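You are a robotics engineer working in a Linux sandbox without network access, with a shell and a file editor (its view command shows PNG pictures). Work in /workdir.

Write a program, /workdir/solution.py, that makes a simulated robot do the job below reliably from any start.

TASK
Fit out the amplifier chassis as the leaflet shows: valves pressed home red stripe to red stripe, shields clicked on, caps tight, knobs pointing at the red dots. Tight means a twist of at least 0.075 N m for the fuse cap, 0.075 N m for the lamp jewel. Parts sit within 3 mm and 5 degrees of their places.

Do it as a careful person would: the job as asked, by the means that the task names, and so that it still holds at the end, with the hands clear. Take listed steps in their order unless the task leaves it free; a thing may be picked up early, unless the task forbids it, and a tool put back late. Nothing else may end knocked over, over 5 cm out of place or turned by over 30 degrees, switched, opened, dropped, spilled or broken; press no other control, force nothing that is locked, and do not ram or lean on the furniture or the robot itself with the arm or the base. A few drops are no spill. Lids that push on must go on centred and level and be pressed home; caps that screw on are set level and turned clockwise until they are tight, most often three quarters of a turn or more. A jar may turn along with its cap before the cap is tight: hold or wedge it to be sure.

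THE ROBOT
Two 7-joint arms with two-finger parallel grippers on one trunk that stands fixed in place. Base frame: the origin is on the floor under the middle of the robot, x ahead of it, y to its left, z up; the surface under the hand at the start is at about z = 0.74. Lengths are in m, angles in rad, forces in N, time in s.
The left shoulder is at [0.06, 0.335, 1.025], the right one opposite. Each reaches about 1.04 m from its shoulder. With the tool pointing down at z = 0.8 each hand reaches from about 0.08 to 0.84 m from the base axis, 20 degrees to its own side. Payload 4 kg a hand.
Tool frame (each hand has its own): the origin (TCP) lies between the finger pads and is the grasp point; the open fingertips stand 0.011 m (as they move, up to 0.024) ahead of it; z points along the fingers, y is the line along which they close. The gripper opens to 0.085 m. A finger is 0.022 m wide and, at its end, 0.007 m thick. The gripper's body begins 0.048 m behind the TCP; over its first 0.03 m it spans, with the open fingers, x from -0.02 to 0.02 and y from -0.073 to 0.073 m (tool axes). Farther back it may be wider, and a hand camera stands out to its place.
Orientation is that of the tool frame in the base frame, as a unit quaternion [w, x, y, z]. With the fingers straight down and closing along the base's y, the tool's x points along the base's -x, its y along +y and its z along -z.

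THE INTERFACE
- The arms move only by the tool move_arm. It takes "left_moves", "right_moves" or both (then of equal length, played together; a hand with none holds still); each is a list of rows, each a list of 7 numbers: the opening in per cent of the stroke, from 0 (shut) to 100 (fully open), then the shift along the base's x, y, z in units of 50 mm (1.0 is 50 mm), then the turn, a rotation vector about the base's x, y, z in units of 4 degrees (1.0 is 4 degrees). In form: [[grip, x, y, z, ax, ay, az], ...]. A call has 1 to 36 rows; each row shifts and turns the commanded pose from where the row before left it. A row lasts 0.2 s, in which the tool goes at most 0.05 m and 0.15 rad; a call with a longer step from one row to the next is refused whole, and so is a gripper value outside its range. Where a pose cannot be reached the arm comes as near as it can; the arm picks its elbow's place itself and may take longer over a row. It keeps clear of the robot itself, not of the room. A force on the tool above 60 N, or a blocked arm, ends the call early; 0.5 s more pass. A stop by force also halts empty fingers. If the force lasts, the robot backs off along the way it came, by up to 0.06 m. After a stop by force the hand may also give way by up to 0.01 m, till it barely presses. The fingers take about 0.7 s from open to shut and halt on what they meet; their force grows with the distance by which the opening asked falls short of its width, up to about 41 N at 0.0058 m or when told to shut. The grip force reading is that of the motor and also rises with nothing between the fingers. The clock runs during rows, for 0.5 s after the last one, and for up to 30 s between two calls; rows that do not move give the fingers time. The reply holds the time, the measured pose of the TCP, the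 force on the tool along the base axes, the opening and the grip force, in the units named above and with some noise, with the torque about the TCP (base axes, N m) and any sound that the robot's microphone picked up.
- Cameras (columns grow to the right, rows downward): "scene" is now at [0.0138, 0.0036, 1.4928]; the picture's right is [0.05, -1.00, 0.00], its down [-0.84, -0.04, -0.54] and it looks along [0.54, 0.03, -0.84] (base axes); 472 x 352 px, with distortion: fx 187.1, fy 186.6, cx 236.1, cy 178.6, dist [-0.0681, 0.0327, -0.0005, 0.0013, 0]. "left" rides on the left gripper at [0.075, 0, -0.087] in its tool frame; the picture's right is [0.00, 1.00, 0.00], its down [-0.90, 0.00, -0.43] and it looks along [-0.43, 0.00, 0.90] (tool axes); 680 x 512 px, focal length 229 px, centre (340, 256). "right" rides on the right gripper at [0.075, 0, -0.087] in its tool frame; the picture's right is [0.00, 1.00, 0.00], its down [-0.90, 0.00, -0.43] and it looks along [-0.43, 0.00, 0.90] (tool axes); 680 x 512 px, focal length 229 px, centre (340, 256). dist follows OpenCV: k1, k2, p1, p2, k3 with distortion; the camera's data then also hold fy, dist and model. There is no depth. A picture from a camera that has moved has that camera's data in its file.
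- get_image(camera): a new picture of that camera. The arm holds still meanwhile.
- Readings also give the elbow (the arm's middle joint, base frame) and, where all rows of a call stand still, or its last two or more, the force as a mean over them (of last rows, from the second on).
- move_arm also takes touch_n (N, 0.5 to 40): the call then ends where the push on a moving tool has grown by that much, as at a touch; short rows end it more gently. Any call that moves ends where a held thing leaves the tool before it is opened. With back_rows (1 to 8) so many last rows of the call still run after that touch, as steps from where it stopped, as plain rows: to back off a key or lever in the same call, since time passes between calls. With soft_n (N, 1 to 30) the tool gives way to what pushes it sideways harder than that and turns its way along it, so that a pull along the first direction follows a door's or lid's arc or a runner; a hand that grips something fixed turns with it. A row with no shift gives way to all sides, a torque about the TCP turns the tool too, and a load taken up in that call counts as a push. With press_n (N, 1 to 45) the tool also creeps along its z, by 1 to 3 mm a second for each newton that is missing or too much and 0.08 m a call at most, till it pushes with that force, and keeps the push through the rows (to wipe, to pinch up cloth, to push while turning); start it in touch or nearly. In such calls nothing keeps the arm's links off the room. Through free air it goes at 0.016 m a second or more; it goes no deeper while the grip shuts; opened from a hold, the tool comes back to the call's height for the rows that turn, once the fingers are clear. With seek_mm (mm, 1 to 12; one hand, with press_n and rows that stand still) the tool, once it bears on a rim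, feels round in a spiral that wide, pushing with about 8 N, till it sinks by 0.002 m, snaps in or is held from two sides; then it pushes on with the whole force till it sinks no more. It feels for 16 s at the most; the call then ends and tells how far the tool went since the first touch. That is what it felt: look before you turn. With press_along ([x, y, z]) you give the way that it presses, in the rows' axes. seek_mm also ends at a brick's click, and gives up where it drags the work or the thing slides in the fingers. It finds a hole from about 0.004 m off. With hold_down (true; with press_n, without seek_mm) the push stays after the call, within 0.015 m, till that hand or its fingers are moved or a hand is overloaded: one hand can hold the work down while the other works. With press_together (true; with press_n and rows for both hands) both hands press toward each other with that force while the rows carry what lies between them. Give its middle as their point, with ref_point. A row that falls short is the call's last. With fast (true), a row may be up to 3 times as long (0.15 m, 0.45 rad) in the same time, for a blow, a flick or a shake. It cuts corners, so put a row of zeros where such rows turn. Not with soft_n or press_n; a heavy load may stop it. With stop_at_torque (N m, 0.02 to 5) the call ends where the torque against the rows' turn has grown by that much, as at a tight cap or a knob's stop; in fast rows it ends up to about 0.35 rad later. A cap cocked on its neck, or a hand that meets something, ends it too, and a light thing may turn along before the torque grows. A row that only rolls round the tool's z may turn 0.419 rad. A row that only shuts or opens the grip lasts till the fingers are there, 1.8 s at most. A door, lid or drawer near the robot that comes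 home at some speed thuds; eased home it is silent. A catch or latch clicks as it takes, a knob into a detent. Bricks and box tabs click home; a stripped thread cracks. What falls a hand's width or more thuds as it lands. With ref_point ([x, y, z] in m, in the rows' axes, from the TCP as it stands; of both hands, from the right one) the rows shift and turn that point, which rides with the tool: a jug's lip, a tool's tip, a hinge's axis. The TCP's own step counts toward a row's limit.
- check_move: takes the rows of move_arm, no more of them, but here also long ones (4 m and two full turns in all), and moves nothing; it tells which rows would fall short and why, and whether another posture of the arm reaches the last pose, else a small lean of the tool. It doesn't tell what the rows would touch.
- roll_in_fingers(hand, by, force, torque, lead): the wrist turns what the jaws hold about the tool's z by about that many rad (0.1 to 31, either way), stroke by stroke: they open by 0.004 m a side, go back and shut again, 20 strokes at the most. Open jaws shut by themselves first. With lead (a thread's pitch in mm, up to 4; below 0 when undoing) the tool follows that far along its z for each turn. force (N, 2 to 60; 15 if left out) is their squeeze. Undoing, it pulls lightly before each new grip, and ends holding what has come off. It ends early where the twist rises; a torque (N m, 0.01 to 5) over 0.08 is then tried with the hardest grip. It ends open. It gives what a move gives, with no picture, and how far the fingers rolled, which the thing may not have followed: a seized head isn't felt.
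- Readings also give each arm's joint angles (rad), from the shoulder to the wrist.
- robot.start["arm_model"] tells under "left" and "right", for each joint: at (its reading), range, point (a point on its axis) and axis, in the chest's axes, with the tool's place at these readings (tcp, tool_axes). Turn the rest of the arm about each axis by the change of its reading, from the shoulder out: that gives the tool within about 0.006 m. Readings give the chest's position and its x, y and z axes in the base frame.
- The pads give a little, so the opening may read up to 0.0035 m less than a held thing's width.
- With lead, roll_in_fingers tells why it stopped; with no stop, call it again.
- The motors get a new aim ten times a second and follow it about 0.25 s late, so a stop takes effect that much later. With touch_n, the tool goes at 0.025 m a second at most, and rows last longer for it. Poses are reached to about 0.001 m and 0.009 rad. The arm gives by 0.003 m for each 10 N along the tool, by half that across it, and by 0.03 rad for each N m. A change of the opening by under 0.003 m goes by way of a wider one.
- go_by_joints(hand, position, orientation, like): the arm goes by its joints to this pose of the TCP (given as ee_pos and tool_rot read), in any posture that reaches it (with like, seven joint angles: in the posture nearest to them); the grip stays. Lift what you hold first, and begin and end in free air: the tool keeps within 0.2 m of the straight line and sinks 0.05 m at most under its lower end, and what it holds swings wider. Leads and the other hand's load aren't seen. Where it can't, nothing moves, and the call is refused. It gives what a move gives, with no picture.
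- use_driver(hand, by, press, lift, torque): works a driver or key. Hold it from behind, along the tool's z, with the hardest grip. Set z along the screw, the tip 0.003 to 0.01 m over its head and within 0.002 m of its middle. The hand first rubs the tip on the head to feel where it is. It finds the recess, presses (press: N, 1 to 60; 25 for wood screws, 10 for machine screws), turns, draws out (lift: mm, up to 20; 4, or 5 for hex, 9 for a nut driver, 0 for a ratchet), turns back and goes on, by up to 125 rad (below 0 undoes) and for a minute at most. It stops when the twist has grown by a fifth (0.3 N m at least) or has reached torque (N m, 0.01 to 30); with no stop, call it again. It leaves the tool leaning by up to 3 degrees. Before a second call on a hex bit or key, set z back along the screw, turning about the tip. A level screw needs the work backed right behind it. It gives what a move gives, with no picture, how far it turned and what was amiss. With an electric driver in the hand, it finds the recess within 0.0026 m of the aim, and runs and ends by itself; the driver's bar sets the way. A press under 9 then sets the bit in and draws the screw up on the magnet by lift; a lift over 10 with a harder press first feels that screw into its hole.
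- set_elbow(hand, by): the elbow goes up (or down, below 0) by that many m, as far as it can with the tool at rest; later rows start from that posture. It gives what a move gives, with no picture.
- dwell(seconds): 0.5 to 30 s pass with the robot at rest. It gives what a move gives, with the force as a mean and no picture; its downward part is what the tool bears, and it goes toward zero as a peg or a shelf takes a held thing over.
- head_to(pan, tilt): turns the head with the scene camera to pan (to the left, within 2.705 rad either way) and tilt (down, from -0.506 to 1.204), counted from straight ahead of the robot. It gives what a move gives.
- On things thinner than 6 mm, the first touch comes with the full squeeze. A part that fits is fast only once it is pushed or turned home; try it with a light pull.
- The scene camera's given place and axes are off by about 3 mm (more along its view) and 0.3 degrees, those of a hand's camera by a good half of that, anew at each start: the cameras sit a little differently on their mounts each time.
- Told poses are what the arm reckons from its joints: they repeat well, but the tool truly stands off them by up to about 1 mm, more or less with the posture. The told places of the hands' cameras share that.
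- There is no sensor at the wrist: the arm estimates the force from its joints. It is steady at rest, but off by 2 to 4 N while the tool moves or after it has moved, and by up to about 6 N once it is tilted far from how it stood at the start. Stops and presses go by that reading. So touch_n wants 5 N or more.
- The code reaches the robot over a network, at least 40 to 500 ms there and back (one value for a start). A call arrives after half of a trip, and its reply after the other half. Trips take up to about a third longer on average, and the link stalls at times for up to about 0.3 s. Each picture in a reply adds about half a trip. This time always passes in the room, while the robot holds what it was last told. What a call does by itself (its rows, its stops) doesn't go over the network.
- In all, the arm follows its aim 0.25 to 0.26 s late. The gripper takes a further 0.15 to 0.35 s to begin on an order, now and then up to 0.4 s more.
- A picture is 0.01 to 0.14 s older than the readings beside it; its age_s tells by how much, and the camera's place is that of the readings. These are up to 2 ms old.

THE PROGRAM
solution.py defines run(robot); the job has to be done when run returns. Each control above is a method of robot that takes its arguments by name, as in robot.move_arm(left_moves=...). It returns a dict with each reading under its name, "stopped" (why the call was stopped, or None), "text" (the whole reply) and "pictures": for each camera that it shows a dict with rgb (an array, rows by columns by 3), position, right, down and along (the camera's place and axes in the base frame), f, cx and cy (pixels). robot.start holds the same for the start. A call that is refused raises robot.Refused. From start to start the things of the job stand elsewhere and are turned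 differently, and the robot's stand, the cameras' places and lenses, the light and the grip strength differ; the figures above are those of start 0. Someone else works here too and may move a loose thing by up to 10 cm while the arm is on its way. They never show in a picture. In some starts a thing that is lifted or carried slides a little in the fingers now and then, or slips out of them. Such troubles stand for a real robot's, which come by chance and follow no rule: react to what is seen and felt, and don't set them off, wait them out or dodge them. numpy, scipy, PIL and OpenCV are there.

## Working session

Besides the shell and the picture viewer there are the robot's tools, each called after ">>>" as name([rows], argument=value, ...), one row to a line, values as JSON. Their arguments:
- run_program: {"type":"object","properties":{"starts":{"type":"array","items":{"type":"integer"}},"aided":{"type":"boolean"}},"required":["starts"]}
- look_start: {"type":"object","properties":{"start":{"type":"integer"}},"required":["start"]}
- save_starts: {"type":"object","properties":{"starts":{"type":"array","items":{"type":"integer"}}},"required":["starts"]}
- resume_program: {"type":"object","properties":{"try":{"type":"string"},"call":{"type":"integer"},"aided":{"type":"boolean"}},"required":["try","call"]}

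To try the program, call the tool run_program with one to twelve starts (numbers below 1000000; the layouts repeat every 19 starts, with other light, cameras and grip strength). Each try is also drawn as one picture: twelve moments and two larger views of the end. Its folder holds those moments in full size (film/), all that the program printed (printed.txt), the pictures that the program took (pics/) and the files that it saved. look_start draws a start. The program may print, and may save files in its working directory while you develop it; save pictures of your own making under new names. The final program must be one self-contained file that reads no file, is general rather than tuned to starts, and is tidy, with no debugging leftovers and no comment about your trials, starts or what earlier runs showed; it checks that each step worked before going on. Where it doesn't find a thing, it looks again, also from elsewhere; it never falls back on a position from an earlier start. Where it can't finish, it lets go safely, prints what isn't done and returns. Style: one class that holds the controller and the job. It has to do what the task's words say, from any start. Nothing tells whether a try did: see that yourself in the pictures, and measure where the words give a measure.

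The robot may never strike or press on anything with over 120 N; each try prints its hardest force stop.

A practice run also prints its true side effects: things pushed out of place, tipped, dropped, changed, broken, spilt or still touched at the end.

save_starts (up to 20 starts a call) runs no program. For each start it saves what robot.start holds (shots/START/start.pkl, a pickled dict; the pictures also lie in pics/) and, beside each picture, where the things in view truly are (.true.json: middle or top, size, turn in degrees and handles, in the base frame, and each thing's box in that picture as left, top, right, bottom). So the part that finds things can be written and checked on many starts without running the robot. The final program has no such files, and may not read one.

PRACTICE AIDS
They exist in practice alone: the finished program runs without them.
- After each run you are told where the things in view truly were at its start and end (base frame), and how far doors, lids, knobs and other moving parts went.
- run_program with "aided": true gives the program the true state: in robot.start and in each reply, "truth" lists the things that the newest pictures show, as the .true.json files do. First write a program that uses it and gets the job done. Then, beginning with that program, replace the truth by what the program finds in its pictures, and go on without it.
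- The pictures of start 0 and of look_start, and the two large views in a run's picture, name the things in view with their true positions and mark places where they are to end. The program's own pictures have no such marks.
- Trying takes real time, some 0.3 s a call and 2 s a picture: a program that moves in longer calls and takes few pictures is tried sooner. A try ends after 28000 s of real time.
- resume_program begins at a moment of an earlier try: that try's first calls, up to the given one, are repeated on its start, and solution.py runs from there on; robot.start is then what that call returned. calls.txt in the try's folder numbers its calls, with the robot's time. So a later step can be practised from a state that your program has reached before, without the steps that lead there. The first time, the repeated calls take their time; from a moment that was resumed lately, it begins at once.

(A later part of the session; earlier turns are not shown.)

```bash
cd /workdir && cat src/a_head.py src/b_see.py
```

```text
"""Fit out the valve amplifier chassis in the order that its leaflet shows."""
import re
from functools import lru_cache
from itertools import product
from types import SimpleNamespace as Record

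import cv2
import numpy as np
from scipy.ndimage import maximum_filter
from scipy.optimize import least_squares
from scipy.spatial.transform import Rotation

cv2.setNumThreads(1)

MM = 1e-3
EX, EY, EZ = np.eye(3)
DOWN = np.diag([-1.0, 1.0, -1.0])
SIDE = {'left': 1, 'right': -1}
OTHER = {'left': 'right', 'right': 'left'}
BENCH_Z = 0.74


# ---------------------------------------------------------------- geometry

def unit(v):
    return v / np.maximum(np.linalg.norm(v, axis=-1, keepdims=True), 1e-9)


def turn(axis, degrees):
    return Rotation.from_rotvec(np.radians(degrees) * unit(np.asarray(axis, float))).as_matrix()


def swing(a, b):
    """The shortest rotation that takes direction a to direction b."""
    return turn(np.cross(a, b), angle(a, b))


def angle(a, b):
    return np.degrees(np.arctan2(np.linalg.norm(np.cross(a, b), axis=-1), np.sum(a * b, -1)))


def wrap(degrees):
    return (degrees + 180) % 360 - 180


def bearing(v):
    return np.degrees(np.arctan2(v[1], v[0]))


def across(axis):
    """Two unit vectors square to the axis and to each other."""
    u = unit(np.cross(EY if abs(axis[2]) > 0.7 else EZ, axis))
    return u, np.cross(axis, u)


def ramp(value, zero, one):
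    return np.clip((value - zero) / (one - zero), 0, 1)


def box(name, low, high, origin=(0, 0, 0), axes=np.eye(3)):
    """A box given by two corners (mm) in the frame at origin with these axes."""
    low, high = np.array(low) * MM, np.array(high) * MM
    return Record(name=name, centre=origin + axes @ (low + high) / 2, half=abs(high - low) / 2, axes=axes)


def corners(b):
    return b.centre + np.array(list(product((-1, 1), repeat=3))) * b.half @ b.axes.T


def placed(thing, pos, axes):
    """A box or a part, given in the frame at pos with these axes, in the frame outside it."""
    fields = dict(vars(thing))
    for name, value in vars(thing).items():
        if name in ('centre', 'top'):
            fields[name] = pos + axes @ value
        elif name in ('axes', 'axis', 'mark') and value is not None:
            fields[name] = axes @ value
    return Record(**fields)


def box_gap(b, points):
    q = abs((points - b.centre) @ b.axes) - b.half
    return np.linalg.norm(np.maximum(q, 0), axis=-1) + np.minimum(q.max(-1), 0)


def plane_grid(centre, axes, rows, columns, step):
    a, b = np.arange(-rows, rows + 1) * step, np.arange(-columns, columns + 1) * step
    return centre + a[:, None, None] * axes[:, 0] + b[None, :, None] * axes[:, 1]


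# ---------------------------------------------------------------- the hand

def reach_of_tips(width):
    """How far the fingertips stand ahead of the TCP at this opening."""
    return 0.024 - 0.013 * (max(width - 0.01, 0) / 0.075) ** 2


def hand_boxes(width):
    """The gripper, its camera and the wrist as boxes in the tool frame."""
    w, tip = width / MM / 2, reach_of_tips(width) / MM
    boxes = [box('palm', (-20, -40, -100), (20, 40, -48)),
             box('camera', (20, -16, -118), (99, 16, -80)),
             box('plug', (-57, -20, -126), (-20, 20, -79)),
             box('bracket', (20, -50, -190), (83, 50, -129)),
             box('neck', (-36, -36, -240), (36, 36, -88)),
             box('wrist', (-50, -50, -370), (50, 50, -240))]
    for s in (-1, 1):
        boxes.append(box('finger', (-11, s * w, tip - 40), (11, s * (w + 8), tip)))
        joint, corner, knuckle = (w + 7.5, tip - 44.5), (w + 25.5, tip - 51), (max(58, w + 25), -72)
        for a, b, depth in ((joint, corner, 13.5), (corner, knuckle, 13.5), (joint, (12.7, -78), 19.5)):
            a, b = np.array([0, s * a[0], a[1]]), np.array([0, s * b[0], b[1]])
            along = unit(b - a)
            axes = np.stack([EX, np.cross(along, EX), along], 1)
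            boxes.append(box('link', (-depth, -6.5, -6), (depth, 6.5, np.linalg.norm(b - a) + 6), a * MM, axes))
        boxes.append(box('link', (-13.5, s * 30, -88), (13.5, s * (max(58, w + 25) + 5), -66)))
    return boxes


# ---------------------------------------------------------------- pictures

def make_view(picture, mount=np.zeros(6)):
    """A picture with its camera; mount is the camera's correction (shift, turn) in its own axes."""
    axes = Rotation.from_matrix(np.stack([picture[k] for k in ('right', 'down', 'along')], 1)).as_matrix()
    return Record(rgb=picture['rgb'], pos=picture['position'] + axes @ mount[:3],
                  axes=axes @ Rotation.from_rotvec(mount[3:]).as_matrix(), dist=picture.get('dist'),
                  f=np.array([picture['f'], picture.get('fy', picture['f'])]),
                  c=np.array([picture['cx'], picture['cy']]) - 0.5)


def project(view, points):
    p = (points - view.pos) @ view.axes
    q = p[..., :2] / np.maximum(p[..., 2:], 1e-3)
    if view.dist is not None:
        k1, k2, p1, p2, k3 = view.dist
        x, y = q[..., 0], q[..., 1]
        r = x * x + y * y
        g = 1 + r * (k1 + r * (k2 + r * k3))
        q = np.stack([x * g + 2 * p1 * x * y + p2 * (r + 2 * x * x), y * g + p1 * (r + 2 * y * y) + 2 * p2 * x * y], -1)
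    return q * view.f + view.c


def lookup(image, pixels):
    """The image's values at these pixels (rows x columns x 2); zero outside it."""
    return cv2.remap(image, np.ascontiguousarray(pixels, np.float32), None, cv2.INTER_LINEAR)


def blur(image, sigma):
    return cv2.GaussianBlur(image, (0, 0), sigma)


def set_depth(view, boxes):
    """Note for each pixel how far (mm) it can see among these boxes; returns where it looks at the bench."""
    rows, columns = view.rgb.shape[:2]
    u, v = np.meshgrid(np.arange(0.5, columns, 2), np.arange(0.5, rows, 2))
    rays = np.stack([(u - view.c[0]) / view.f[0], (v - view.c[1]) / view.f[1], np.ones_like(u)], -1) @ view.axes.T
    rays = rays.astype(np.float32)
    floor = np.minimum((BENCH_Z - view.pos[2]) / np.minimum(rays[..., 2], -1e-6), 2).astype(np.float32)
    depth = floor.copy()
    for b in boxes:
        ahead = (corners(b) - view.pos) @ view.axes[:, 2]
        if ahead.max() < 0:
            continue
        window = np.s_[:, :]
        if ahead.min() > 0.01:
            outline = np.maximum(project(view, corners(b)) / 2, 0).astype(int)
            (u0, v0), (u1, v1) = outline.min(0), outline.max(0) + 2
            window = np.s_[v0:v1, u0:u1]
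        start, near, far = (view.pos - b.centre) @ b.axes, 0, 9
        for k in range(3):
            step = 1 / (rays[window] @ b.axes[:, k].astype(np.float32) + 1e-9)
            middle, half = -float(start[k]) * step, float(b.half[k]) * abs(step)
            near, far = np.maximum(near, middle - half), np.minimum(far, middle + half)
        depth[window] = np.where(near < far, np.minimum(depth[window], near), depth[window])
    view.depth = (cv2.resize(depth, (columns, rows)) * 1000 * ~view.hidden).astype(np.uint16)
    return (cv2.resize(np.uint8((depth == floor) & (floor < 0.6)), (columns, rows)) > 0) & ~view.hidden


def hand_mask(view, tcp, axes, width):
    mask = np.zeros(view.rgb.shape[:2], np.uint8)
    for b in hand_boxes(width):
        if b.name in ('palm', 'finger', 'link'):
            outline = np.clip(project(view, tcp + corners(b) @ axes.T), -5000, 5000).astype(np.int32)
            cv2.fillConvexPoly(mask, cv2.convexHull(outline), 1)
    return cv2.dilate(mask, np.ones((5, 5), np.uint8)) > 0


def develop(view, boxes, hidden, bench_colour):
    """Add the maps that the part finder reads; colours are taken relative to the bench's."""
    view.hidden = hidden
    bench = set_depth(view, boxes)
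    light = np.log(blur(view.rgb.astype(np.float32), 0.6) + 8)
    colour = light @ np.array([[1 / 3, 1, 0], [1 / 3, -1, 1], [1 / 3, 0, -1]], np.float32)
    wood = colour[bench & (colour[..., 2] > 0.25) & (colour[..., 1] > 0.08)][::7]
    view.bench_colour = np.median(wood, 0) if len(wood) > 500 else bench_colour
    colour -= view.bench_colour
    level = np.exp(colour[..., 0] / 2)
    busy = blur(np.minimum(abs(level - blur(level, 2)), 0.12), 1.5)
    view.colour = np.clip(np.dstack([colour * [50, 100, 100] + 128, busy * 2000]) + 0.5, 0, 255).astype(np.uint8)
    shade = np.dstack([2 * level, 1.2 * colour[..., 1] * level, 1.2 * colour[..., 2] * level])
    maps = []
    for sigma, floor in ((0.6, 0.02), (2.0, 0.01)):
        gy, gx = np.gradient(blur(shade, sigma), axis=(0, 1))
        xx, yy, xy = (gx * gx).sum(2), (gy * gy).sum(2), (gx * gy).sum(2)
        strength = np.sqrt(xx + yy) + 1e-6
        scale = 60 / strength / (blur(strength, 1.5 + sigma) + floor)
        maps += [(xx - yy) * scale, 2 * xy * scale]
    view.edges = np.clip(np.dstack(maps) + 128.5, 0, 255).astype(np.uint8)
    return view


def channels(colour):
    """Brightness, red against green, green against blue (log ratios to the bench's) and local contrast."""
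    c = colour.astype(np.float32)
    return (c[..., 0] - 128) / 50, (c[..., 1] - 128) / 100, (c[..., 2] - 128) / 100, c[..., 3] / 2000


def likeness(colour, ranges):
    """How well the colours fit a material, from 0 to 1."""
    levels = channels(np.arange(256)[:, None].repeat(4, 1))
    fit = 1
    for k, (level, (low, high), soft) in enumerate(zip(levels, ranges, (0.2, 0.05, 0.06, 0.015))):
        fit = fit * np.exp(-((level - np.clip(level, low, high)) / soft) ** 2)[colour[..., k]]
    return fit


# ---------------------------------------------------------------- the parts

def shape(length, sides=(), rims=(), dome=None, bands=(), faces=()):
    """Probe points of a turned part, in mm from its foot, for its outline and for its materials.

    A point's five numbers go with (top, axis, toward the camera, sideways, up the picture). Its six weights go
    with (always, seen from the side, from above, from below, top rim in sight, foot rim in sight).
    """
    points, tangents, weights = [], [], []
    for s0, s1, r0, r1 in sides:
        n = int(np.clip((s1 - s0) / 4, 2, 8))
        for t, y in product((np.arange(n) + 0.5) / n, (-1, 1)):
            points.append((s0 + t * (s1 - s0), 0, y * (r0 + t * (r1 - r0)), 0))
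            tangents.append((s1 - s0, 0, y * (r1 - r0), 0))
            weights.append(np.array([0, 1, 0, 0, 0, 0]) * (s1 - s0) / n)
    for s, r, facing in rims:
        n = 16 if r > 6 else 8
        for phi in (np.arange(n) + 0.5) * 2 * np.pi / n:
            x, y = np.cos(phi), np.sin(phi)
            if x > 0 or facing:
                points.append((s, r * x, r * y, 0))
                tangents.append((0, -y, x, 0))
                weight = [0, 1, facing > 0, facing < 0, 0, 0] if x > 0 else [0, 0, 0, 0, facing > 0, facing < 0]
                weights.append(np.array(weight) * 5 * r / n)
    patches = []
    if dome:
        s, r, height, material = dome
        for phi in (np.arange(10) + 0.5) * np.pi / 10:
            y, z = np.cos(phi), np.sin(phi)
            points.append((s, 0, r * y, r * z))
            tangents.append((0, 0, -z, y))
            weights.append(np.array([1, 0, 0, 0, 0, 0]) * np.pi * r / 10)
        spots = [(s + 0.6 * height, 0, 0.6 * r * y, 0) for y in (-1, 0, 1)]
        spots += [(s + 0.3 * height, 0.5 * r, 0.4 * r * y, 0) for y in (-1, 1)]
        spots += [(s, 0, 0.3 * r * y, 0.7 * r) for y in (-1, 1)]
        patches.append((material, spots, [0.6, 0, 0.4, -0.6, 0, 0]))
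    for s0, s1, r, material in bands:
        spots = [(s0 + t * (s1 - s0), r * np.cos(phi), r * np.sin(phi), 0)
                 for t in (0.2, 0.5, 0.8) for phi in (-0.7, 0, 0.7)]
        patches.append((material, spots, [0, 1, 0, 0, 0, 0]))
    for s, r, material in faces:
        spots = [(s, r * np.cos(phi), r * np.sin(phi), 0) for phi in np.arange(8) * np.pi / 4]
        patches.append((material, spots, [0, 0, s > 0, s == 0, 0, 0]))

    def table(rows, first):
        rows = (np.array(rows, float) - [first * length, 0, 0, 0]) * MM
        return np.column_stack([np.full(len(rows), first), rows]).astype(np.float32)

    return Record(points=table(points, 1), tangents=table(tangents, 0), weights=np.array(weights, np.float32),
                  patches=[(m, table(spots, 1), np.array(w, np.float32)) for m, spots, w in patches],
                  squash=dome[2] / dome[1] if dome else 1)


# Ranges of brightness, red/green, green/blue and local contrast.
MATERIALS = {
    'mirror': ((-0.6, 0.9), (-0.2, -0.08), (-0.4, -0.2), (0.04, 1)),
    'plate': ((-0.9, -0.25), (-0.18, -0.08), (-0.32, -0.2), (0, 1)),
    'black': ((-3, -0.8), (-0.2, 0.06), (-0.36, 0.1), (0, 1)),
    'red': ((-1, 0), (0.5, 1.3), (-0.4, 0.1), (0, 1)),
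    'brown': ((-1.3, -0.3), (0.18, 0.55), (-0.2, 0.12), (0, 1)),
    'brass': ((-1, 0.3), (0.03, 0.35), (0.25, 1.3), (0, 1)),
    'white': ((0.1, 1), (-0.2, -0.1), (-0.42, -0.2), (0, 1)),
    'cream': ((0.15, 0.9), (-0.14, -0.08), (-0.19, -0.11), (0, 1)),
    'pale': ((-0.5, 0.9), (-0.18, -0.05), (-0.3, -0.08), (0, 1)),
    'bench': ((-1.2, 0.6), (-0.04, 0.06), (-0.07, 0.12), (0, 0.03)),
    'rack': ((-1.2, -0.4), (-0.2, -0.13), (-0.37, -0.25), (0, 1)),
    'grey': ((-0.5, 0.9), (-0.19, -0.11), (-0.35, -0.2), (0, 1)),
}
SHAPES = {
    'fuse': dict(length=32, sides=[(0, 32, 3.2, 3.2)], rims=[(32, 3.1, 1), (25.6, 3.2, 0), (6.4, 3.2, 0), (0, 3.1, -1)],
                 bands=[(7, 25, 3, 'grey')], faces=[(32, 1.3, 'white')]),
    'bulb': dict(length=27, sides=[(0, 12, 4.5, 4.5), (13, 23, 4.7, 5.1)], rims=[(12.3, 4.4, 0), (0.3, 4.3, -1)],
                 dome=(23, 4.9, 4.5, 'white'), bands=[(1, 11, 4.5, 'brass'), (14, 23, 5, 'pale')]),
    'fuse cap': dict(length=18, sides=[(1, 17, 8.8, 8.8)], rims=[(17.8, 8.2, 1), (0.8, 8.5, -1)],
                     bands=[(1, 17, 9, 'black')], faces=[(18, 5, 'black'), (0, 6, 'black')]),
    'jewel': dict(length=22, sides=[(0, 9, 10.3, 10.3), (11, 16, 8, 8)], rims=[(11, 7.8, 0), (0, 10, -1)],
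                  dome=(15, 8.2, 7.5, 'red'), bands=[(11, 17, 8, 'red')]),
    'knob': dict(length=17, sides=[(3, 17, 10.1, 9)], rims=[(17, 9, 1), (0, 10.8, -1)],
                 bands=[(2, 16, 9.5, 'pale')], faces=[(17, 5, 'cream'), (0, 7, 'cream')]),
    'shield': dict(length=67, sides=[(0, 64, 14, 14)], rims=[(66.6, 13.1, 1), (66.6, 5.6, 1), (0, 14, -1)],
                   bands=[(5, 62, 14, 'pale')], faces=[(67, 9.7, 'grey'), (67, 3, 'black')]),
    'small valve': dict(length=58, sides=[(9, 45, 10.7, 10.7), (19, 37, 7.3, 7.3)],
                        rims=[(45.8, 10.3, 0), (18.5, 7.5, 0), (10, 10.3, -1)],
                        dome=(46, 10.3, 8.5, 'mirror'), bands=[(19, 37, 7, 'plate')]),
    'power valve': dict(length=82, sides=[(14, 34, 15.6, 15.6), (35, 69, 14.5, 14.5)],
                        rims=[(69.5, 14.5, 0), (34, 15, 0), (14, 15.6, -1)],
                        dome=(71, 14.5, 12.5, 'mirror'), bands=[(15, 33, 15.5, 'black'), (48, 66, 9, 'plate')]),
    'rectifier': dict(length=96, sides=[(14, 34, 15.6, 15.6), (40, 85, 18, 18)],
                      rims=[(85.5, 17.9, 0), (34, 15.5, 0), (14, 15.6, -1)],
< truncated lines 315-349 >
...t
    eye = -unit(top)
    cos = np.sum(eye * axis, -1, keepdims=True)
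    sin = np.sqrt(np.maximum(1 - cos * cos, 0))
    toward = unit(eye - cos * axis)
    upward = (sin * axis - cos * toward) * np.hypot(model.squash * sin, cos)
    basis = np.stack([top, axis, toward, np.cross(axis, toward), upward], 2).astype(np.float32)
    aspect = np.concatenate([np.ones_like(cos), sin, np.maximum(cos, 0), np.maximum(-cos, 0),
                             ramp(cos, -0.1, 0.1), ramp(-cos, -0.1, 0.1)], -1).astype(np.float32)

    def read(table, layer):
        p = table @ basis
        q = p[..., :2] / np.maximum(p[..., 2:], 1e-3)
        pixels = [np.float32(v.f) * k + np.float32(v.c) for v, k in zip(views, q)]
        depth = np.array([lookup(v.depth, k) for v, k in zip(views, pixels)])
        values = np.array([lookup(getattr(v, layer), k) for v, k in zip(views, pixels)])
        return q, values, (depth > p[..., 2] * 1000 - 4) & (p[..., 2] > 0.03)

    q, e, seen = read(model.points, 'edges')
    e = e[..., 2 * coarse:2 * coarse + 2] - np.float32(128)
    t = model.tangents @ basis
    tx, ty = t[..., 0] - q[..., 0] * t[..., 2], t[..., 1] - q[..., 1] * t[..., 2]
    edge = (e[..., 0] * (ty * ty - tx * tx) - e[..., 1] * 2 * tx * ty) / (tx * tx + ty * ty + 1e-20) / 60
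    weight = aspect @ model.weights.T
    weight /= weight.sum(-1, keepdims=True)
    outline = (edge * weight * seen).sum((0, 2)) / ((weight * seen).sum((0, 2)) + 0.3)
    total, amount = 0, 0.3
    for material, table, weight in model.patches:
        _, colour, seen = read(table, 'colour')
        weight = seen * np.maximum(aspect @ weight, 0)[..., None] / len(table)
        total = total + (likeness(colour, MATERIALS[material]) * weight).sum((0, 2))
        amount = amount + weight.sum((0, 2))
    return outline, total / amount


def length_of(kind):
    return SHAPES[kind]['length'] * MM


def radius_of(kind):
    return max(side[2] for side in SHAPES[kind]['sides']) * MM


def middle_of(part):
    return part.top - part.axis * length_of(part.kind) / 2


def lowest(kind, tops, axes):
    spec = SHAPES[kind]
    rings = [(s, r) for s0, s1, r0, r1 in spec['sides'] for s, r in ((s0, r0), (s1, r1))] + [(0, 4), (spec['length'], 2)]
    s, radius = np.array(rings).T * MM
    up = axes[..., 2:]
    return (tops[..., 2:] + (s - length_of(kind)) * up - radius * np.sqrt(np.maximum(1 - up * up, 0))).min(-1)


def balls(kind, tops, axes):
    """Centres and radius of a row of balls that fills the part."""
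    length = length_of(kind)
    radius = min(radius_of(kind), length / 2)
    depths = np.linspace(radius, length - SHAPES[kind]['sides'][0][0] * MM / 2 - radius, int(1.5 * length / radius))
    return tops[..., None, :] - depths[:, None] * axes[..., None, :], radius


def merit(views, kind, tops, axes, solids, coarse=False):
    """The fit to the views; where solids are given, less a penalty for being sunk into them or afloat."""
    outline, material = rate(views, kind, tops, axes, coarse)
    score = outline + 0.5 * material
    if solids is None:
        return score
    gaps = [lowest(kind, tops, axes) - BENCH_Z]
    centres, radius = balls(kind, tops, axes)
    for b in solids:
        gap = box_gap(b, centres).min(-1) - radius
        gaps.append(np.where(axes[:, 2] > 0.999, np.maximum(gap, 0), gap) if b.name == 'rack' and kind in IN_RACK else gap)
    gaps = np.array(gaps)
    return score - 60 * np.maximum(-0.002 - gaps, 0).sum(0) - 25 * np.maximum(gaps.min(0) - 0.005, 0)


def polish(views, kind, middle, axis, solids, freedom, steps=(3, 1.5, 0.8, 0.4, 0.2)):
    """Move a part to where it fits the views best.

    It may 'slide' level, 'sidle' across the first view, 'shift' any way, 'swivel' as it lies, or go 'free'.
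    """
    half = length_of(kind) / 2
    if solids is not None:
        solids = [b for b in solids if box_gap(b, middle) < half + 0.03]
    for step in steps:
        for _ in range(6):
            u, v = across(axis)
            sideways = unit(np.cross(axis, middle - views[0].pos))
            shifts = {'slide': (EX, EY), 'sidle': (sideways,), 'swivel': (u, axis)}.get(freedom, (u, v, axis))
            tilts = {'swivel': (u,), 'free': (u, v)}.get(freedom, ())
            lever = step * MM / 2 / max(half, 0.012)
            moves = [(np.zeros(3), axis)] + [(s * step * MM * d, axis) for d in shifts for s in (-1, 1)]
            moves += [(s * lever * half * end * d, unit(axis + s * lever * d)) for d in tilts for s in (-1, 1) for end in (-1, 1)]
            middles, axes = middle + np.array([m[0] for m in moves]), np.array([m[1] for m in moves])
            score = merit(views, kind, middles + half * axes, axes, solids, coarse=step > 2)
            best = score.argmax()
            middle, axis = middles[best], axes[best]
            if best == 0:
                break
    return Record(kind=kind, top=middle + half * axis, axis=axis, score=score[best], mark=None)


def settle(views, part, solids):
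    """Fit the part as leaning freely, and as standing or lying on what is under it, which is likelier."""
    kind, half = part.kind, length_of(part.kind) / 2
    free = polish(views, kind, middle_of(part), part.axis, solids, 'free')
    middle, rests = middle_of(free), []
    levels = [BENCH_Z] + [b.centre[2] + b.half[2] for b in solids
                          if b.axes[2, 2] > 0.99 and box_gap(b, np.array([*middle[:2], b.centre[2]])) < 0.003]
    if free.axis[2] > 0.75:
        if kind in IN_RACK and any(b.name == 'rack' and box_gap(b, free.top - 1.8 * half * EZ) < 0.01 for b in solids):
            levels.append(BENCH_Z + IN_RACK[kind] * MM)
        rests += [([*free.top[:2], z + half], EZ, 'slide', 0.1) for z in levels]
    if free.axis[2] < -0.75:
        rests += [([*middle[:2], z + half], axis, 'slide', bonus) for z in levels for axis, bonus in ((-EZ, 0.05), (EZ, 0.1))]
    if abs(free.axis[2]) < 0.6:
        rests += [([*middle[:2], z + radius_of(kind)], unit(free.axis * [end, end, 0]), 'swivel', 0.08)
                  for z in levels for end in (1, -1)]
    fits, stubby = [free], half < 0.012
    for start, axis, freedom, bonus in rests:
        if abs(start[2] - middle[2]) < 0.008:
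            fits.append(polish(views, kind, np.array(start), axis, solids, freedom))
            fits[-1].score += bonus
    free.score -= 0.12 * stubby
    return max(fits, key=lambda p: p.score)


def best_views(views, point, count):
    """The nearest views that show the point."""
    shown = [v for v in views
             if lookup(v.depth, project(v, point[None, None]))[0, 0] * MM > (point - v.pos) @ v.axes[:, 2] - 0.01 > 0]
    return sorted(shown, key=lambda v: np.linalg.norm(v.pos - point))[:count]


def shares(views, materials, low, high, step):
    """For each cell (z, x, y) of a grid and each material: the share of the views that show it there."""
    xs, ys, zs = (np.arange(a, b + step / 2, step, dtype=np.float32) for a, b in zip(low, high))
    total = np.zeros((len(zs), len(xs), len(ys), len(materials)), np.float32)
    amount = np.full(total.shape[:3], 0.5, np.float32)
    for v in views:
        maps = np.dstack([cv2.convertScaleAbs(blur(likeness(v.colour, MATERIALS[m]), 1), alpha=255) for m in materials])
        rot, f, c = np.float32(v.axes), np.float32(v.f), np.float32(v.c)
        flat = xs[:, None, None] * rot[0] + ys[:, None] * rot[1] - np.float32(v.pos @ v.axes)
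        for k, z in enumerate(zs):
            p = flat + z * rot[2]
            pixels = p[..., :2] / np.maximum(p[..., 2:], 1e-3) * f + c
            weight = (lookup(v.depth, pixels) > p[..., 2] * 1000 - 3) * ramp(p[..., 2], 0.45, 0.25) * (p[..., 2] > 0.04)
            total[k] += lookup(maps, pixels).reshape(total.shape[1:]) * weight[..., None]
            amount[k] += weight
    total /= 255 * amount[..., None]
    return total, amount


def cue_points(views, cues, solids, low, high, count):
    """For each (material, size): the free places between low and high where the views agree on such a blob."""
    step = 0.003
    materials = sorted({m for m, _ in cues})
    share, _ = shares(views, materials, low, high, step)
    found = {}
    for material, size in cues:
        sigma = size * MM / step
        blob = np.array([blur(s, 0.5 * sigma) - 0.8 * blur(s, 1.4 * sigma) for s in share[..., materials.index(material)]])
        k, i, j = np.nonzero((blob > 0.06) & (blob == maximum_filter(blob, (5, 2 * int(sigma) + 1, 2 * int(sigma) + 1))))
        points = (low + np.column_stack([i, j, k]) * step)[np.argsort(-blob[k, i, j])]
        for b in solids:
            points = points[box_gap(b, points) > (0.002 if b.name != 'rack' else -0.002)]
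        found[material, size] = points[:count]
    return found


DIRECTIONS = np.array([EZ, -EZ] + [turn(EZ, a) @ turn(EY, tilt) @ EZ
                                   for tilt, n in ((20, 8), (40, 14), (65, 20), (90, 24)) for a in np.arange(n) * 360 / n])


def find_parts(views, kinds, solids, low, high, count=12):
    """The poses of these kinds that the views support between low and high."""
    cues = cue_points(views, {c[:2] for kind in kinds for c in CUES[kind]}, solids, np.array(low), high, 2 * count)
    found = []
    for kind in kinds:
        guesses = []
        for material, size, depths in CUES[kind]:
            axes = np.tile(DIRECTIONS, (len(depths), 1))
            for point in cues[material, size]:
                near = best_views(views, point, 7)
                tops = point + axes * np.repeat(depths, len(DIRECTIONS))[:, None] * MM
                sunk = np.maximum(BENCH_Z - lowest(kind, tops, axes), 0)
                tops[:, 2] += sunk
                able = np.flatnonzero(sunk < 0.012)
                if len(near) < 2 or not len(able):
                    continue
                score = merit(near[:5], kind, tops[able], axes[able], [b for b in solids if box_gap(b, point) < 0.1], True)
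                for group in (abs(axes[able, 2]) > 0.99, abs(axes[able, 2]) < 0.99):
                    k = np.where(group, score, -9).argmax()
                    if group[k] and score[k] > 0.3:
                        guesses.append((score[k], near, Record(kind=kind, top=tops[able[k]], axis=axes[able[k]])))
        fits = []
        for _, near, guess in sorted(guesses, key=lambda g: -g[0])[:2 * count]:
            fit = polish(near, kind, middle_of(guess), guess.axis, solids, 'free' if abs(guess.axis[2]) < 0.99 else 'shift', (3, 1.5))
            fits.append((fit, near))
        kept = []
        for fit, near in sorted(fits, key=lambda f: -f[0].score):
            if len(kept) < count and fit.score > 0.5 and not any(
                    np.linalg.norm(fit.top - p.top) < 0.006 and angle(fit.axis, p.axis) < 25 for p in kept):
                kept.append(settle(near, fit, solids))
        found += kept
    return found


def strongest(parts):
    """The parts that no more trusted one overlaps."""
    kept = []
    for part in sorted(parts, key=lambda p: -trust(p)):
        if not any(overlap(part, other) for other in kept):
            kept.append(part)
    return kept


def trust(part):
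    return part.score / CLEAR[part.kind]


def overlap(a, b):
    (p, r), (q, s) = balls(a.kind, a.top, a.axis), balls(b.kind, b.top, b.axis)
    return np.linalg.norm(p[:, None] - q, axis=-1).min() < max(0.75 * (r + s), max(r, s))


def read_mark(view, part, radial, offsets):
    """How strongly the mark's points show, and how well they can be seen, if it lay in these directions (columns)."""
    s, r, slope = np.array(MARK[part.kind], float).T[:, :, None, None]
    points = part.top + (s * MM - length_of(part.kind)) * part.axis + r * MM * radial + offsets
    normals = np.cos(np.radians(slope)) * radial + np.sin(np.radians(slope)) * part.axis
    pixels, depth = project(view, points), (points - view.pos) @ view.axes[:, 2]
    level, red, _, _ = channels(lookup(view.colour, pixels))
    weight = ramp(np.sum(unit(view.pos - points) * normals, -1), 0.1, 0.6) * (0.15 / np.maximum(depth, 0.1)) ** 2
    return -level if part.kind == 'knob' else 2 * red, weight * (lookup(view.depth, pixels) * MM > depth - 0.004)


def spot_mark(views, part):
    """The rough direction from the part's axis to its stripe or pointer; None where none shows."""
    u, v = across(part.axis)
    phi = np.radians(np.arange(360))[:, None]
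    radial = np.cos(phi) * u + np.sin(phi) * v
    total, amount = np.zeros(360), np.full(360, 1.0)
    for view in views:
        value, weight = read_mark(view, part, radial, 0)
        weight *= np.array(MARK[part.kind])[:, 1:2] > 3.5
        ring = cv2.blur(np.tile(value, 3), (7, 1))
        ridge = ring[:, 360:720] - np.maximum(ring[:, 340:700], ring[:, 380:740])
        total += (np.clip(ridge, 0, 1.5) * weight).sum(0)
        amount += weight.sum(0)
    profile = np.convolve(np.tile(total / amount, 3), np.hanning(15) / 7, 'same')[360:720]
    return radial[profile.argmax()] if profile.max() > (0.1 if part.kind == 'knob' else 0.2) else None


def trace_mark(view, part, mark):
    """By how many degrees one view shows the mark to lie off this direction, and the weight (1/degrees^2) of that."""
    side, offsets = np.cross(part.axis, mark), np.linspace(-3.5, 3.5, 29)
    value, weight = read_mark(view, part, mark, offsets[:, None] * MM * side)
    ridge = value - np.maximum(value[:, :4].min(1), value[:, -4:].min(1))[:, None]
    height = ridge[:, 4:-4].max(1)
    share = np.maximum(ridge - 0.5 * height[:, None], 1e-9) ** 2 * (abs(offsets) < 3.1)
    aside = share @ offsets / share.sum(1)
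    weight = weight[:, 6:-6].min(1) * ramp(height, 0.1, 0.5) / (0.12 if part.kind == 'knob' else 0.25) ** 2
    askew = unit(np.cross(part.axis, view.pos - middle_of(part))) @ mark
    shift = 2 if part.kind == 'knob' else np.hypot(0.15, 1.2 * askew)
    terms = np.column_stack([np.radians(np.array(MARK[part.kind])[:, 1]), np.ones(len(aside))])
    trusted = weight
    for _ in range(3):
        spread = np.linalg.inv(terms.T * trusted @ terms + np.diag([1e-3, shift ** -2]))
        fit = spread @ (terms.T * trusted @ aside)
        trusted = weight / (1 + ((aside - terms @ fit) / 0.4) ** 2)
    return fit[0], 1 / spread[0, 0]


def refine_mark(sights, mark):
    """The mark's direction from these (view, part as it shows there), and how far off (degrees) that may be."""
    for _ in range(2):
        turns, weights = np.array([trace_mark(view, part, mark) for view, part in sights]).T
        mark = turn(sights[0][1].axis, turns @ weights / weights.sum()) @ mark
    return mark, weights.sum() ** -0.5


def find_mark(views, part):
    """The direction from the part's axis to its stripe or pointer (None if none shows), and how far off that may be."""
    mark = spot_mark(views, part) if part.kind in MARK and views else None
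    if mark is None:
        return None, np.inf
    sights = [(view, polish([view], part.kind, middle_of(part), part.axis, None, 'sidle', (0.25, 0.1))) for view in views]
    return refine_mark(sights, mark)
```

```bash
cd /workdir && sed -n 195,236p src/b_see.py; cat src/c_room.py
```

```text
                        dome=(71, 14.5, 12.5, 'mirror'), bands=[(15, 33, 15.5, 'black'), (48, 66, 9, 'plate')]),
    'rectifier': dict(length=96, sides=[(14, 34, 15.6, 15.6), (40, 85, 18, 18)],
                      rims=[(85.5, 17.9, 0), (34, 15.5, 0), (14, 15.6, -1)],
                      dome=(86, 17.9, 11.5, 'mirror'), bands=[(15, 33, 15.5, 'brown'), (48, 79, 11, 'plate')]),
    'thumb nut': dict(length=10, sides=[(1, 9, 8.8, 8.8)], rims=[(9.5, 8.4, 1), (0.5, 8.5, -1)],
                      bands=[(1, 9, 9, 'black')], faces=[(10, 6, 'black')]),
}
# The score of a clear sighting.
CLEAR = {'fuse': 1.55, 'bulb': 1.4, 'fuse cap': 1.55, 'jewel': 1.4, 'knob': 1.55, 'shield': 1.5, 'small valve': 1.12,
         'power valve': 1.2, 'rectifier': 1.0, 'thumb nut': 1.55}
# Points (height over the foot, radius, slope of the surface in degrees) of the red stripe or the knob's pointer.
MARK = {'small valve': [(s, 10.7, 0) for s in range(12, 46, 4)] + [(48, 10.2, 20), (50.5, 9, 35), (52.5, 7.2, 50), (54, 5, 65)],
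        'power valve': [(s, 15.6, 0) for s in range(17, 33, 3)] + [(73, 14.2, 15), (76, 13.2, 30), (79, 11, 45), (81, 8.5, 60)],
        'rectifier': [(s, 15.6, 0) for s in range(17, 33, 3)] + [(88, 17.5, 20), (91, 15.8, 40), (93.5, 13, 55), (95, 10, 70)],
        'knob': [(17, r, 90) for r in np.arange(1.2, 8.5, 0.8)]}
# How far above the bench (mm) the foot of a part is when it stands in its hole of the rack.
IN_RACK = {'fuse': 4, 'bulb': 8, 'small valve': 13, 'power valve': 6, 'rectifier': 6}
# What draws the eye to each kind: material, size (mm) and depths under the top (mm) at which it may show.
CUES = {
    'fuse': [('white', 3, (0, 10, 16))],
    'bulb': [('white', 4, (4,)), ('brass', 4, (21,))],
    'fuse cap': [('black', 8, (7,))],
    'thumb nut': [('black', 8, (4,))],
    'jewel': [('red', 7, (6,))],
    'knob': [('cream', 8, (1, 8, 16))],
    'shield': [('black', 5, (0,)), ('grey', 12, (2, 18, 34, 50))],
    'small valve': [('mirror', 9, (9,)), ('plate', 8, (28,))],
    'power valve': [('mirror', 12, (9,)), ('black', 13, (58,))],
    'rectifier': [('mirror', 12, (9,)), ('brown', 13, (71,))],
}
MODELS = {name: shape(**spec) for name, spec in SHAPES.items()}


def rate(views, kind, tops, axes, coarse=False):
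    """How well the outline, and how well the materials, of a part in these poses fit the views."""
    model = MODELS[kind]
    pos, rot = np.array([v.pos for v in views]), np.array([v.axes for v in views])
    top, axis = (tops - pos[:, None]) @ rot, axes @ rot
    eye = -unit(top)
    cos = np.sum(eye * axis, -1, keepdims=True)
    sin = np.sqrt(np.maximum(1 - cos * cos, 0))
    toward = unit(eye - cos * axis)

# ---------------------------------------------------------------- the workplace

# Places on the chassis, in mm from the middle of its top under the row of sockets.
NOVAL = [(0, y, 12) for y in (125, 80, 35)]
OCTAL = [(0, y, 15) for y in (-18, -68, -122)]
DOTS = [(-42.5, y, 0) for y in (118, 72, 26, -20)]
SHAFTS = [(-58, y, 0) for _, y, _ in DOTS]
LAMP_HOLDER, FUSE_HOLDER = (-58, -72, 11), (-58, -122, 18)
CHASSIS_HEIGHT = 0.0565
RACK_SIZE = (226, 100, 20)


def furniture(origin, axes, leaflet, rack):
    """What stands round the chassis; leaflet gives the left and right edges (mm) of the one behind it."""
    floor = origin - EZ * CHASSIS_HEIGHT
    boxes = [box('chassis', (-83.5, -152.5, -57), (95, 152.5, 0), origin, axes),
             box('transformer', (47, 89, 0), (83, 125, 55), origin, axes),
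             box('transformer', (50, -32, 0), (100, 40, 52), origin, axes),
             box('transformer', (50, -140, 0), (105, -52, 56), origin, axes),
             box('pedals', (14, 364, 0), (146, 900, 12), floor, axes),
             box('pedals', (8, 380, 0), (150, 900, 48), floor, axes),
             box('pedals', (45, 400, 0), (135, 900, 66), floor, axes),
             box('ukulele', (-35, -900, 0), (85, -445, 55), floor, axes),
             box('wall', (330, -1500, 0), (400, 1500, 1200), floor, axes),
             box('shelf', (105, -1500, 580), (330, 60, 1000), floor, axes),
             box('shelf', (200, -95, 410), (330, -45, 600), floor, axes),
             box('trunk', (-150, -150, 0), (110, 150, 1600))]
    for x, left, right in ((122, *leaflet), (200, 900, 370), (132, -390, -900)):
        boxes.append(box('leaflet', (0, right, 0), (90, left, 305), floor + axes @ EX * x * MM, axes @ turn(EY, 28)))
        boxes.append(box('leaflet', (x + 25, right - 4, 0), (330, left + 4, 20), floor, axes))
    for places, radius in ((NOVAL, 11), (OCTAL, 14), ([LAMP_HOLDER, FUSE_HOLDER], 7), (SHAFTS, 3)):
        boxes += [box('fitting', (x - radius, y - radius, 0), (x + radius, y + radius, z or 12), origin, axes)
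                  for x, y, z in places]
    return boxes + ([rack] if rack else [])


def find_rack(views, origin):
    """The rack as a box, by its dark grey top with the bench around it; None where the views show none."""
    step, (length, width, height) = 0.002, RACK_SIZE
    low = np.array([origin[0] - 0.32, origin[1] - 0.5, BENCH_Z + height * MM])
    share, amount = shares(views, ['rack', 'bench'], low, low + [0.66, 1.0, 0], step)
    picture = share[0, ..., 0] - np.maximum(share[0, ..., 1], ramp(amount[0], 2.5, 1))
    cells, best = plane_grid(np.zeros(3), np.eye(3), 70, 70, step / MM), (0.8, None, None)
    for yaw in np.arange(-90, 90, 1.5):
        q = abs(cells @ turn(EZ, yaw))
        outside = np.maximum(q[..., 0] - length / 2, q[..., 1] - width / 2)
        inside, border = ramp(outside, 1, -1) * (outside > -14), ramp(outside, -1, 1) * (outside < 10)
        fit = cv2.matchTemplate(picture, np.float32(inside / inside.sum() - border / border.sum()), cv2.TM_CCORR)
        if fit.max() > best[0]:
            best = fit.max(), np.unravel_index(fit.argmax(), fit.shape), yaw
    if best[1] is None:
        return None
    centre = low + np.array([best[1][0] + 70, best[1][1] + 70, 0]) * step
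    return box('rack', (-length / 2, -width / 2, -height), (length / 2, width / 2, 0), centre, turn(EZ, best[2]))


def bench_seen(views, points):
    """Whether at least two views show bare bench at each of these points."""
    votes = 0
    for v in views:
        pixels, depth = project(v, points), (points - v.pos) @ v.axes[:, 2]
        votes += ((likeness(lookup(v.colour, pixels), MATERIALS['bench']) > 0.6)
                  & (lookup(v.depth, pixels) > 0) & (depth > 0.04) & (depth < 0.45))
    return votes >= 2


def find_leaflet_edge(views, origin, axes, side):
    """How far (mm) the leaflet behind the chassis reaches to this side, by where the bare bench begins."""
    floor = origin - EZ * CHASSIS_HEIGHT + axes @ [0.2, side * 0.22, 0]
    bare = bench_seen(views, plane_grid(floor, axes * [1, side, 1], 25, 65, 0.002)).mean(0)
    edges = np.arange(15, 116)
    return side * (220 + 2 * (edges[np.argmax([bare[k:k + 15].mean() - 2 * bare[k - 15:k].mean() for k in edges])] - 65))


LANDMARKS = [(kind, np.array(p) * MM) for kind, places in (('noval', NOVAL), ('octal', OCTAL), ('dot', DOTS)) for p in places]


def spot_chassis(view):
    """The score, origin and yaw of the row of white sockets that fits a wide view best."""
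    step, centre = 0.002, np.array([0.58, 0, BENCH_Z + CHASSIS_HEIGHT + 0.012])
    picture = lookup(view.rgb, project(view, plane_grid(centre, np.eye(3), 200, 280, step))).mean(2, dtype=np.float32)
    cells, best = plane_grid(np.zeros(3), np.eye(3), 40, 90, step), (0, None, None)
    for yaw in np.arange(-30, 30.1, 1.5):
        x, y, _ = np.moveaxis(cells @ turn(EZ, yaw) / MM, -1, 0)
        discs = sum(ramp(np.hypot(x, y - p[1]), r + 1, r - 1) for row, r in ((NOVAL, 12.3), (OCTAL, 16)) for p in row)
        score, cell = best_match(picture, discs, (abs(x + 5) < 30) & (abs(y) < 150))
        if score > best[0]:
            best = score, centre + np.array([*cell * step, -0.012]), yaw
    return best


def best_match(picture, pattern, mask):
    """How well the pattern fits the picture at best, and how many cells off the picture's middle that is."""
    fit = cv2.matchTemplate(np.float32(picture), np.float32(pattern), cv2.TM_CCOEFF_NORMED, mask=np.float32(mask))
    fit[~(abs(fit) <= 1)] = 0
    i, j = np.unravel_index(fit.argmax(), fit.shape)
    if not (0 < i < fit.shape[0] - 1 and 0 < j < fit.shape[1] - 1):
        return 0, np.zeros(2)
    before, after = np.array([fit[i - 1, j], fit[i, j - 1]]), np.array([fit[i + 1, j], fit[i, j + 1]])
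    return fit[i, j], (i, j) + (before - after) / 2 / (before + after - 2 * fit[i, j] - 1e-9) - (np.array(fit.shape) - 1) / 2


def find_landmark(view, kind, point, axes, search):
    """The score and place of an empty socket or a red dot near the point."""
    step, size = 0.25, 20 if kind == 'dot' else 60
    cells = size + int(search / MM / step)
    picture = lookup(view.rgb, project(view, plane_grid(point, axes, cells, cells, step * MM))).astype(np.float32)
    x, y, _ = np.moveaxis(plane_grid(np.zeros(3), np.eye(3), size, size, step), -1, 0)

    def disc(cx, cy, radius):
        return ramp(np.hypot(x - cx, y - cy), radius + step / 2, radius - step / 2)

    def bar(x0, x1, half):
        return ramp(np.maximum(abs(y) - half, np.maximum(x0 - x, x - x1)), step / 2, -step / 2)

    if kind == 'dot':
        picture, pattern, radius = (picture[..., 0] - picture[..., 1]) / (picture.mean(2) + 10), disc(0, 0, 1.8), 4.5
    else:
        if kind == 'noval':
            holes = [disc(5.95 * np.cos(a), 5.95 * np.sin(a), 0.9) for a in np.radians(np.arange(-144, 145, 36))]
            holes, radius = holes + [bar(-10.8, -4.7, 0.9)], 10.5
        else:
            holes = [disc(8.73 * np.cos(a), 8.73 * np.sin(a), 1.5) for a in np.radians(np.arange(22.5, 360, 45))]
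            holes, radius = holes + [disc(0, 0, 4), bar(-5.8, -3.8, 1.2), bar(-16, -10.6, 0.9)], 14
        picture, pattern = picture[..., 1], -np.minimum(sum(holes), 1)
    pixel = np.linalg.norm(point - view.pos) / view.f[0] / MM
    score, cell = best_match(picture, blur(np.float32(pattern), 0.7 * pixel / step), np.hypot(x, y) < radius)
    return score, point + axes[:, :2] @ cell * step * MM


def sight_landmarks(view, origin, axes, search):
    """The landmarks that the view shows well, as (place on the chassis, place seen)."""
    sightings = []
    for kind, place in LANDMARKS:
        point = origin + axes @ place
        if np.linalg.norm(project(view, point) - view.c * [1, 0.7]) < view.f[0]:
            score, seen = find_landmark(view, kind, point, axes, search)
            if score > 0.75:
                sightings.append((place, seen))
    return sightings


def calibrate(pictures, origin, yaw):
    """The camera's mount and the chassis' origin and yaw that agree with all pictures; None if they show too little."""
    axes = turn(EZ, yaw)
    first = sight_landmarks(make_view(pictures[0]), origin, axes, 0.014)
    if len(first) < 3:
        return None
    origin = origin + np.median([seen - origin - axes @ place for place, seen in first], axis=0)
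    sightings = [(p, np.array(sight_landmarks(make_view(p), origin, axes, 0.007))) for p in pictures]
    sightings = [(p, s[:, 0], project(make_view(p), s[:, 1])) for p, s in sightings if len(s) >= 3]
    if len(sightings) < 4:
        return None

    def errors(x):
        rot = turn(EZ, yaw + np.degrees(x[9]))
        misses = [project(make_view(p, x[:6]), origin + x[6:9] + places @ rot.T) - pixels for p, places, pixels in sightings]
        return np.concatenate([m.ravel() for m in misses] + [x[:3] * 100, x[3:6] * 67])

    x = least_squares(errors, np.zeros(10), loss='soft_l1', f_scale=0.3, x_scale=1e-3).x
    return x[:6], origin + x[6:9], yaw + np.degrees(x[9])
```

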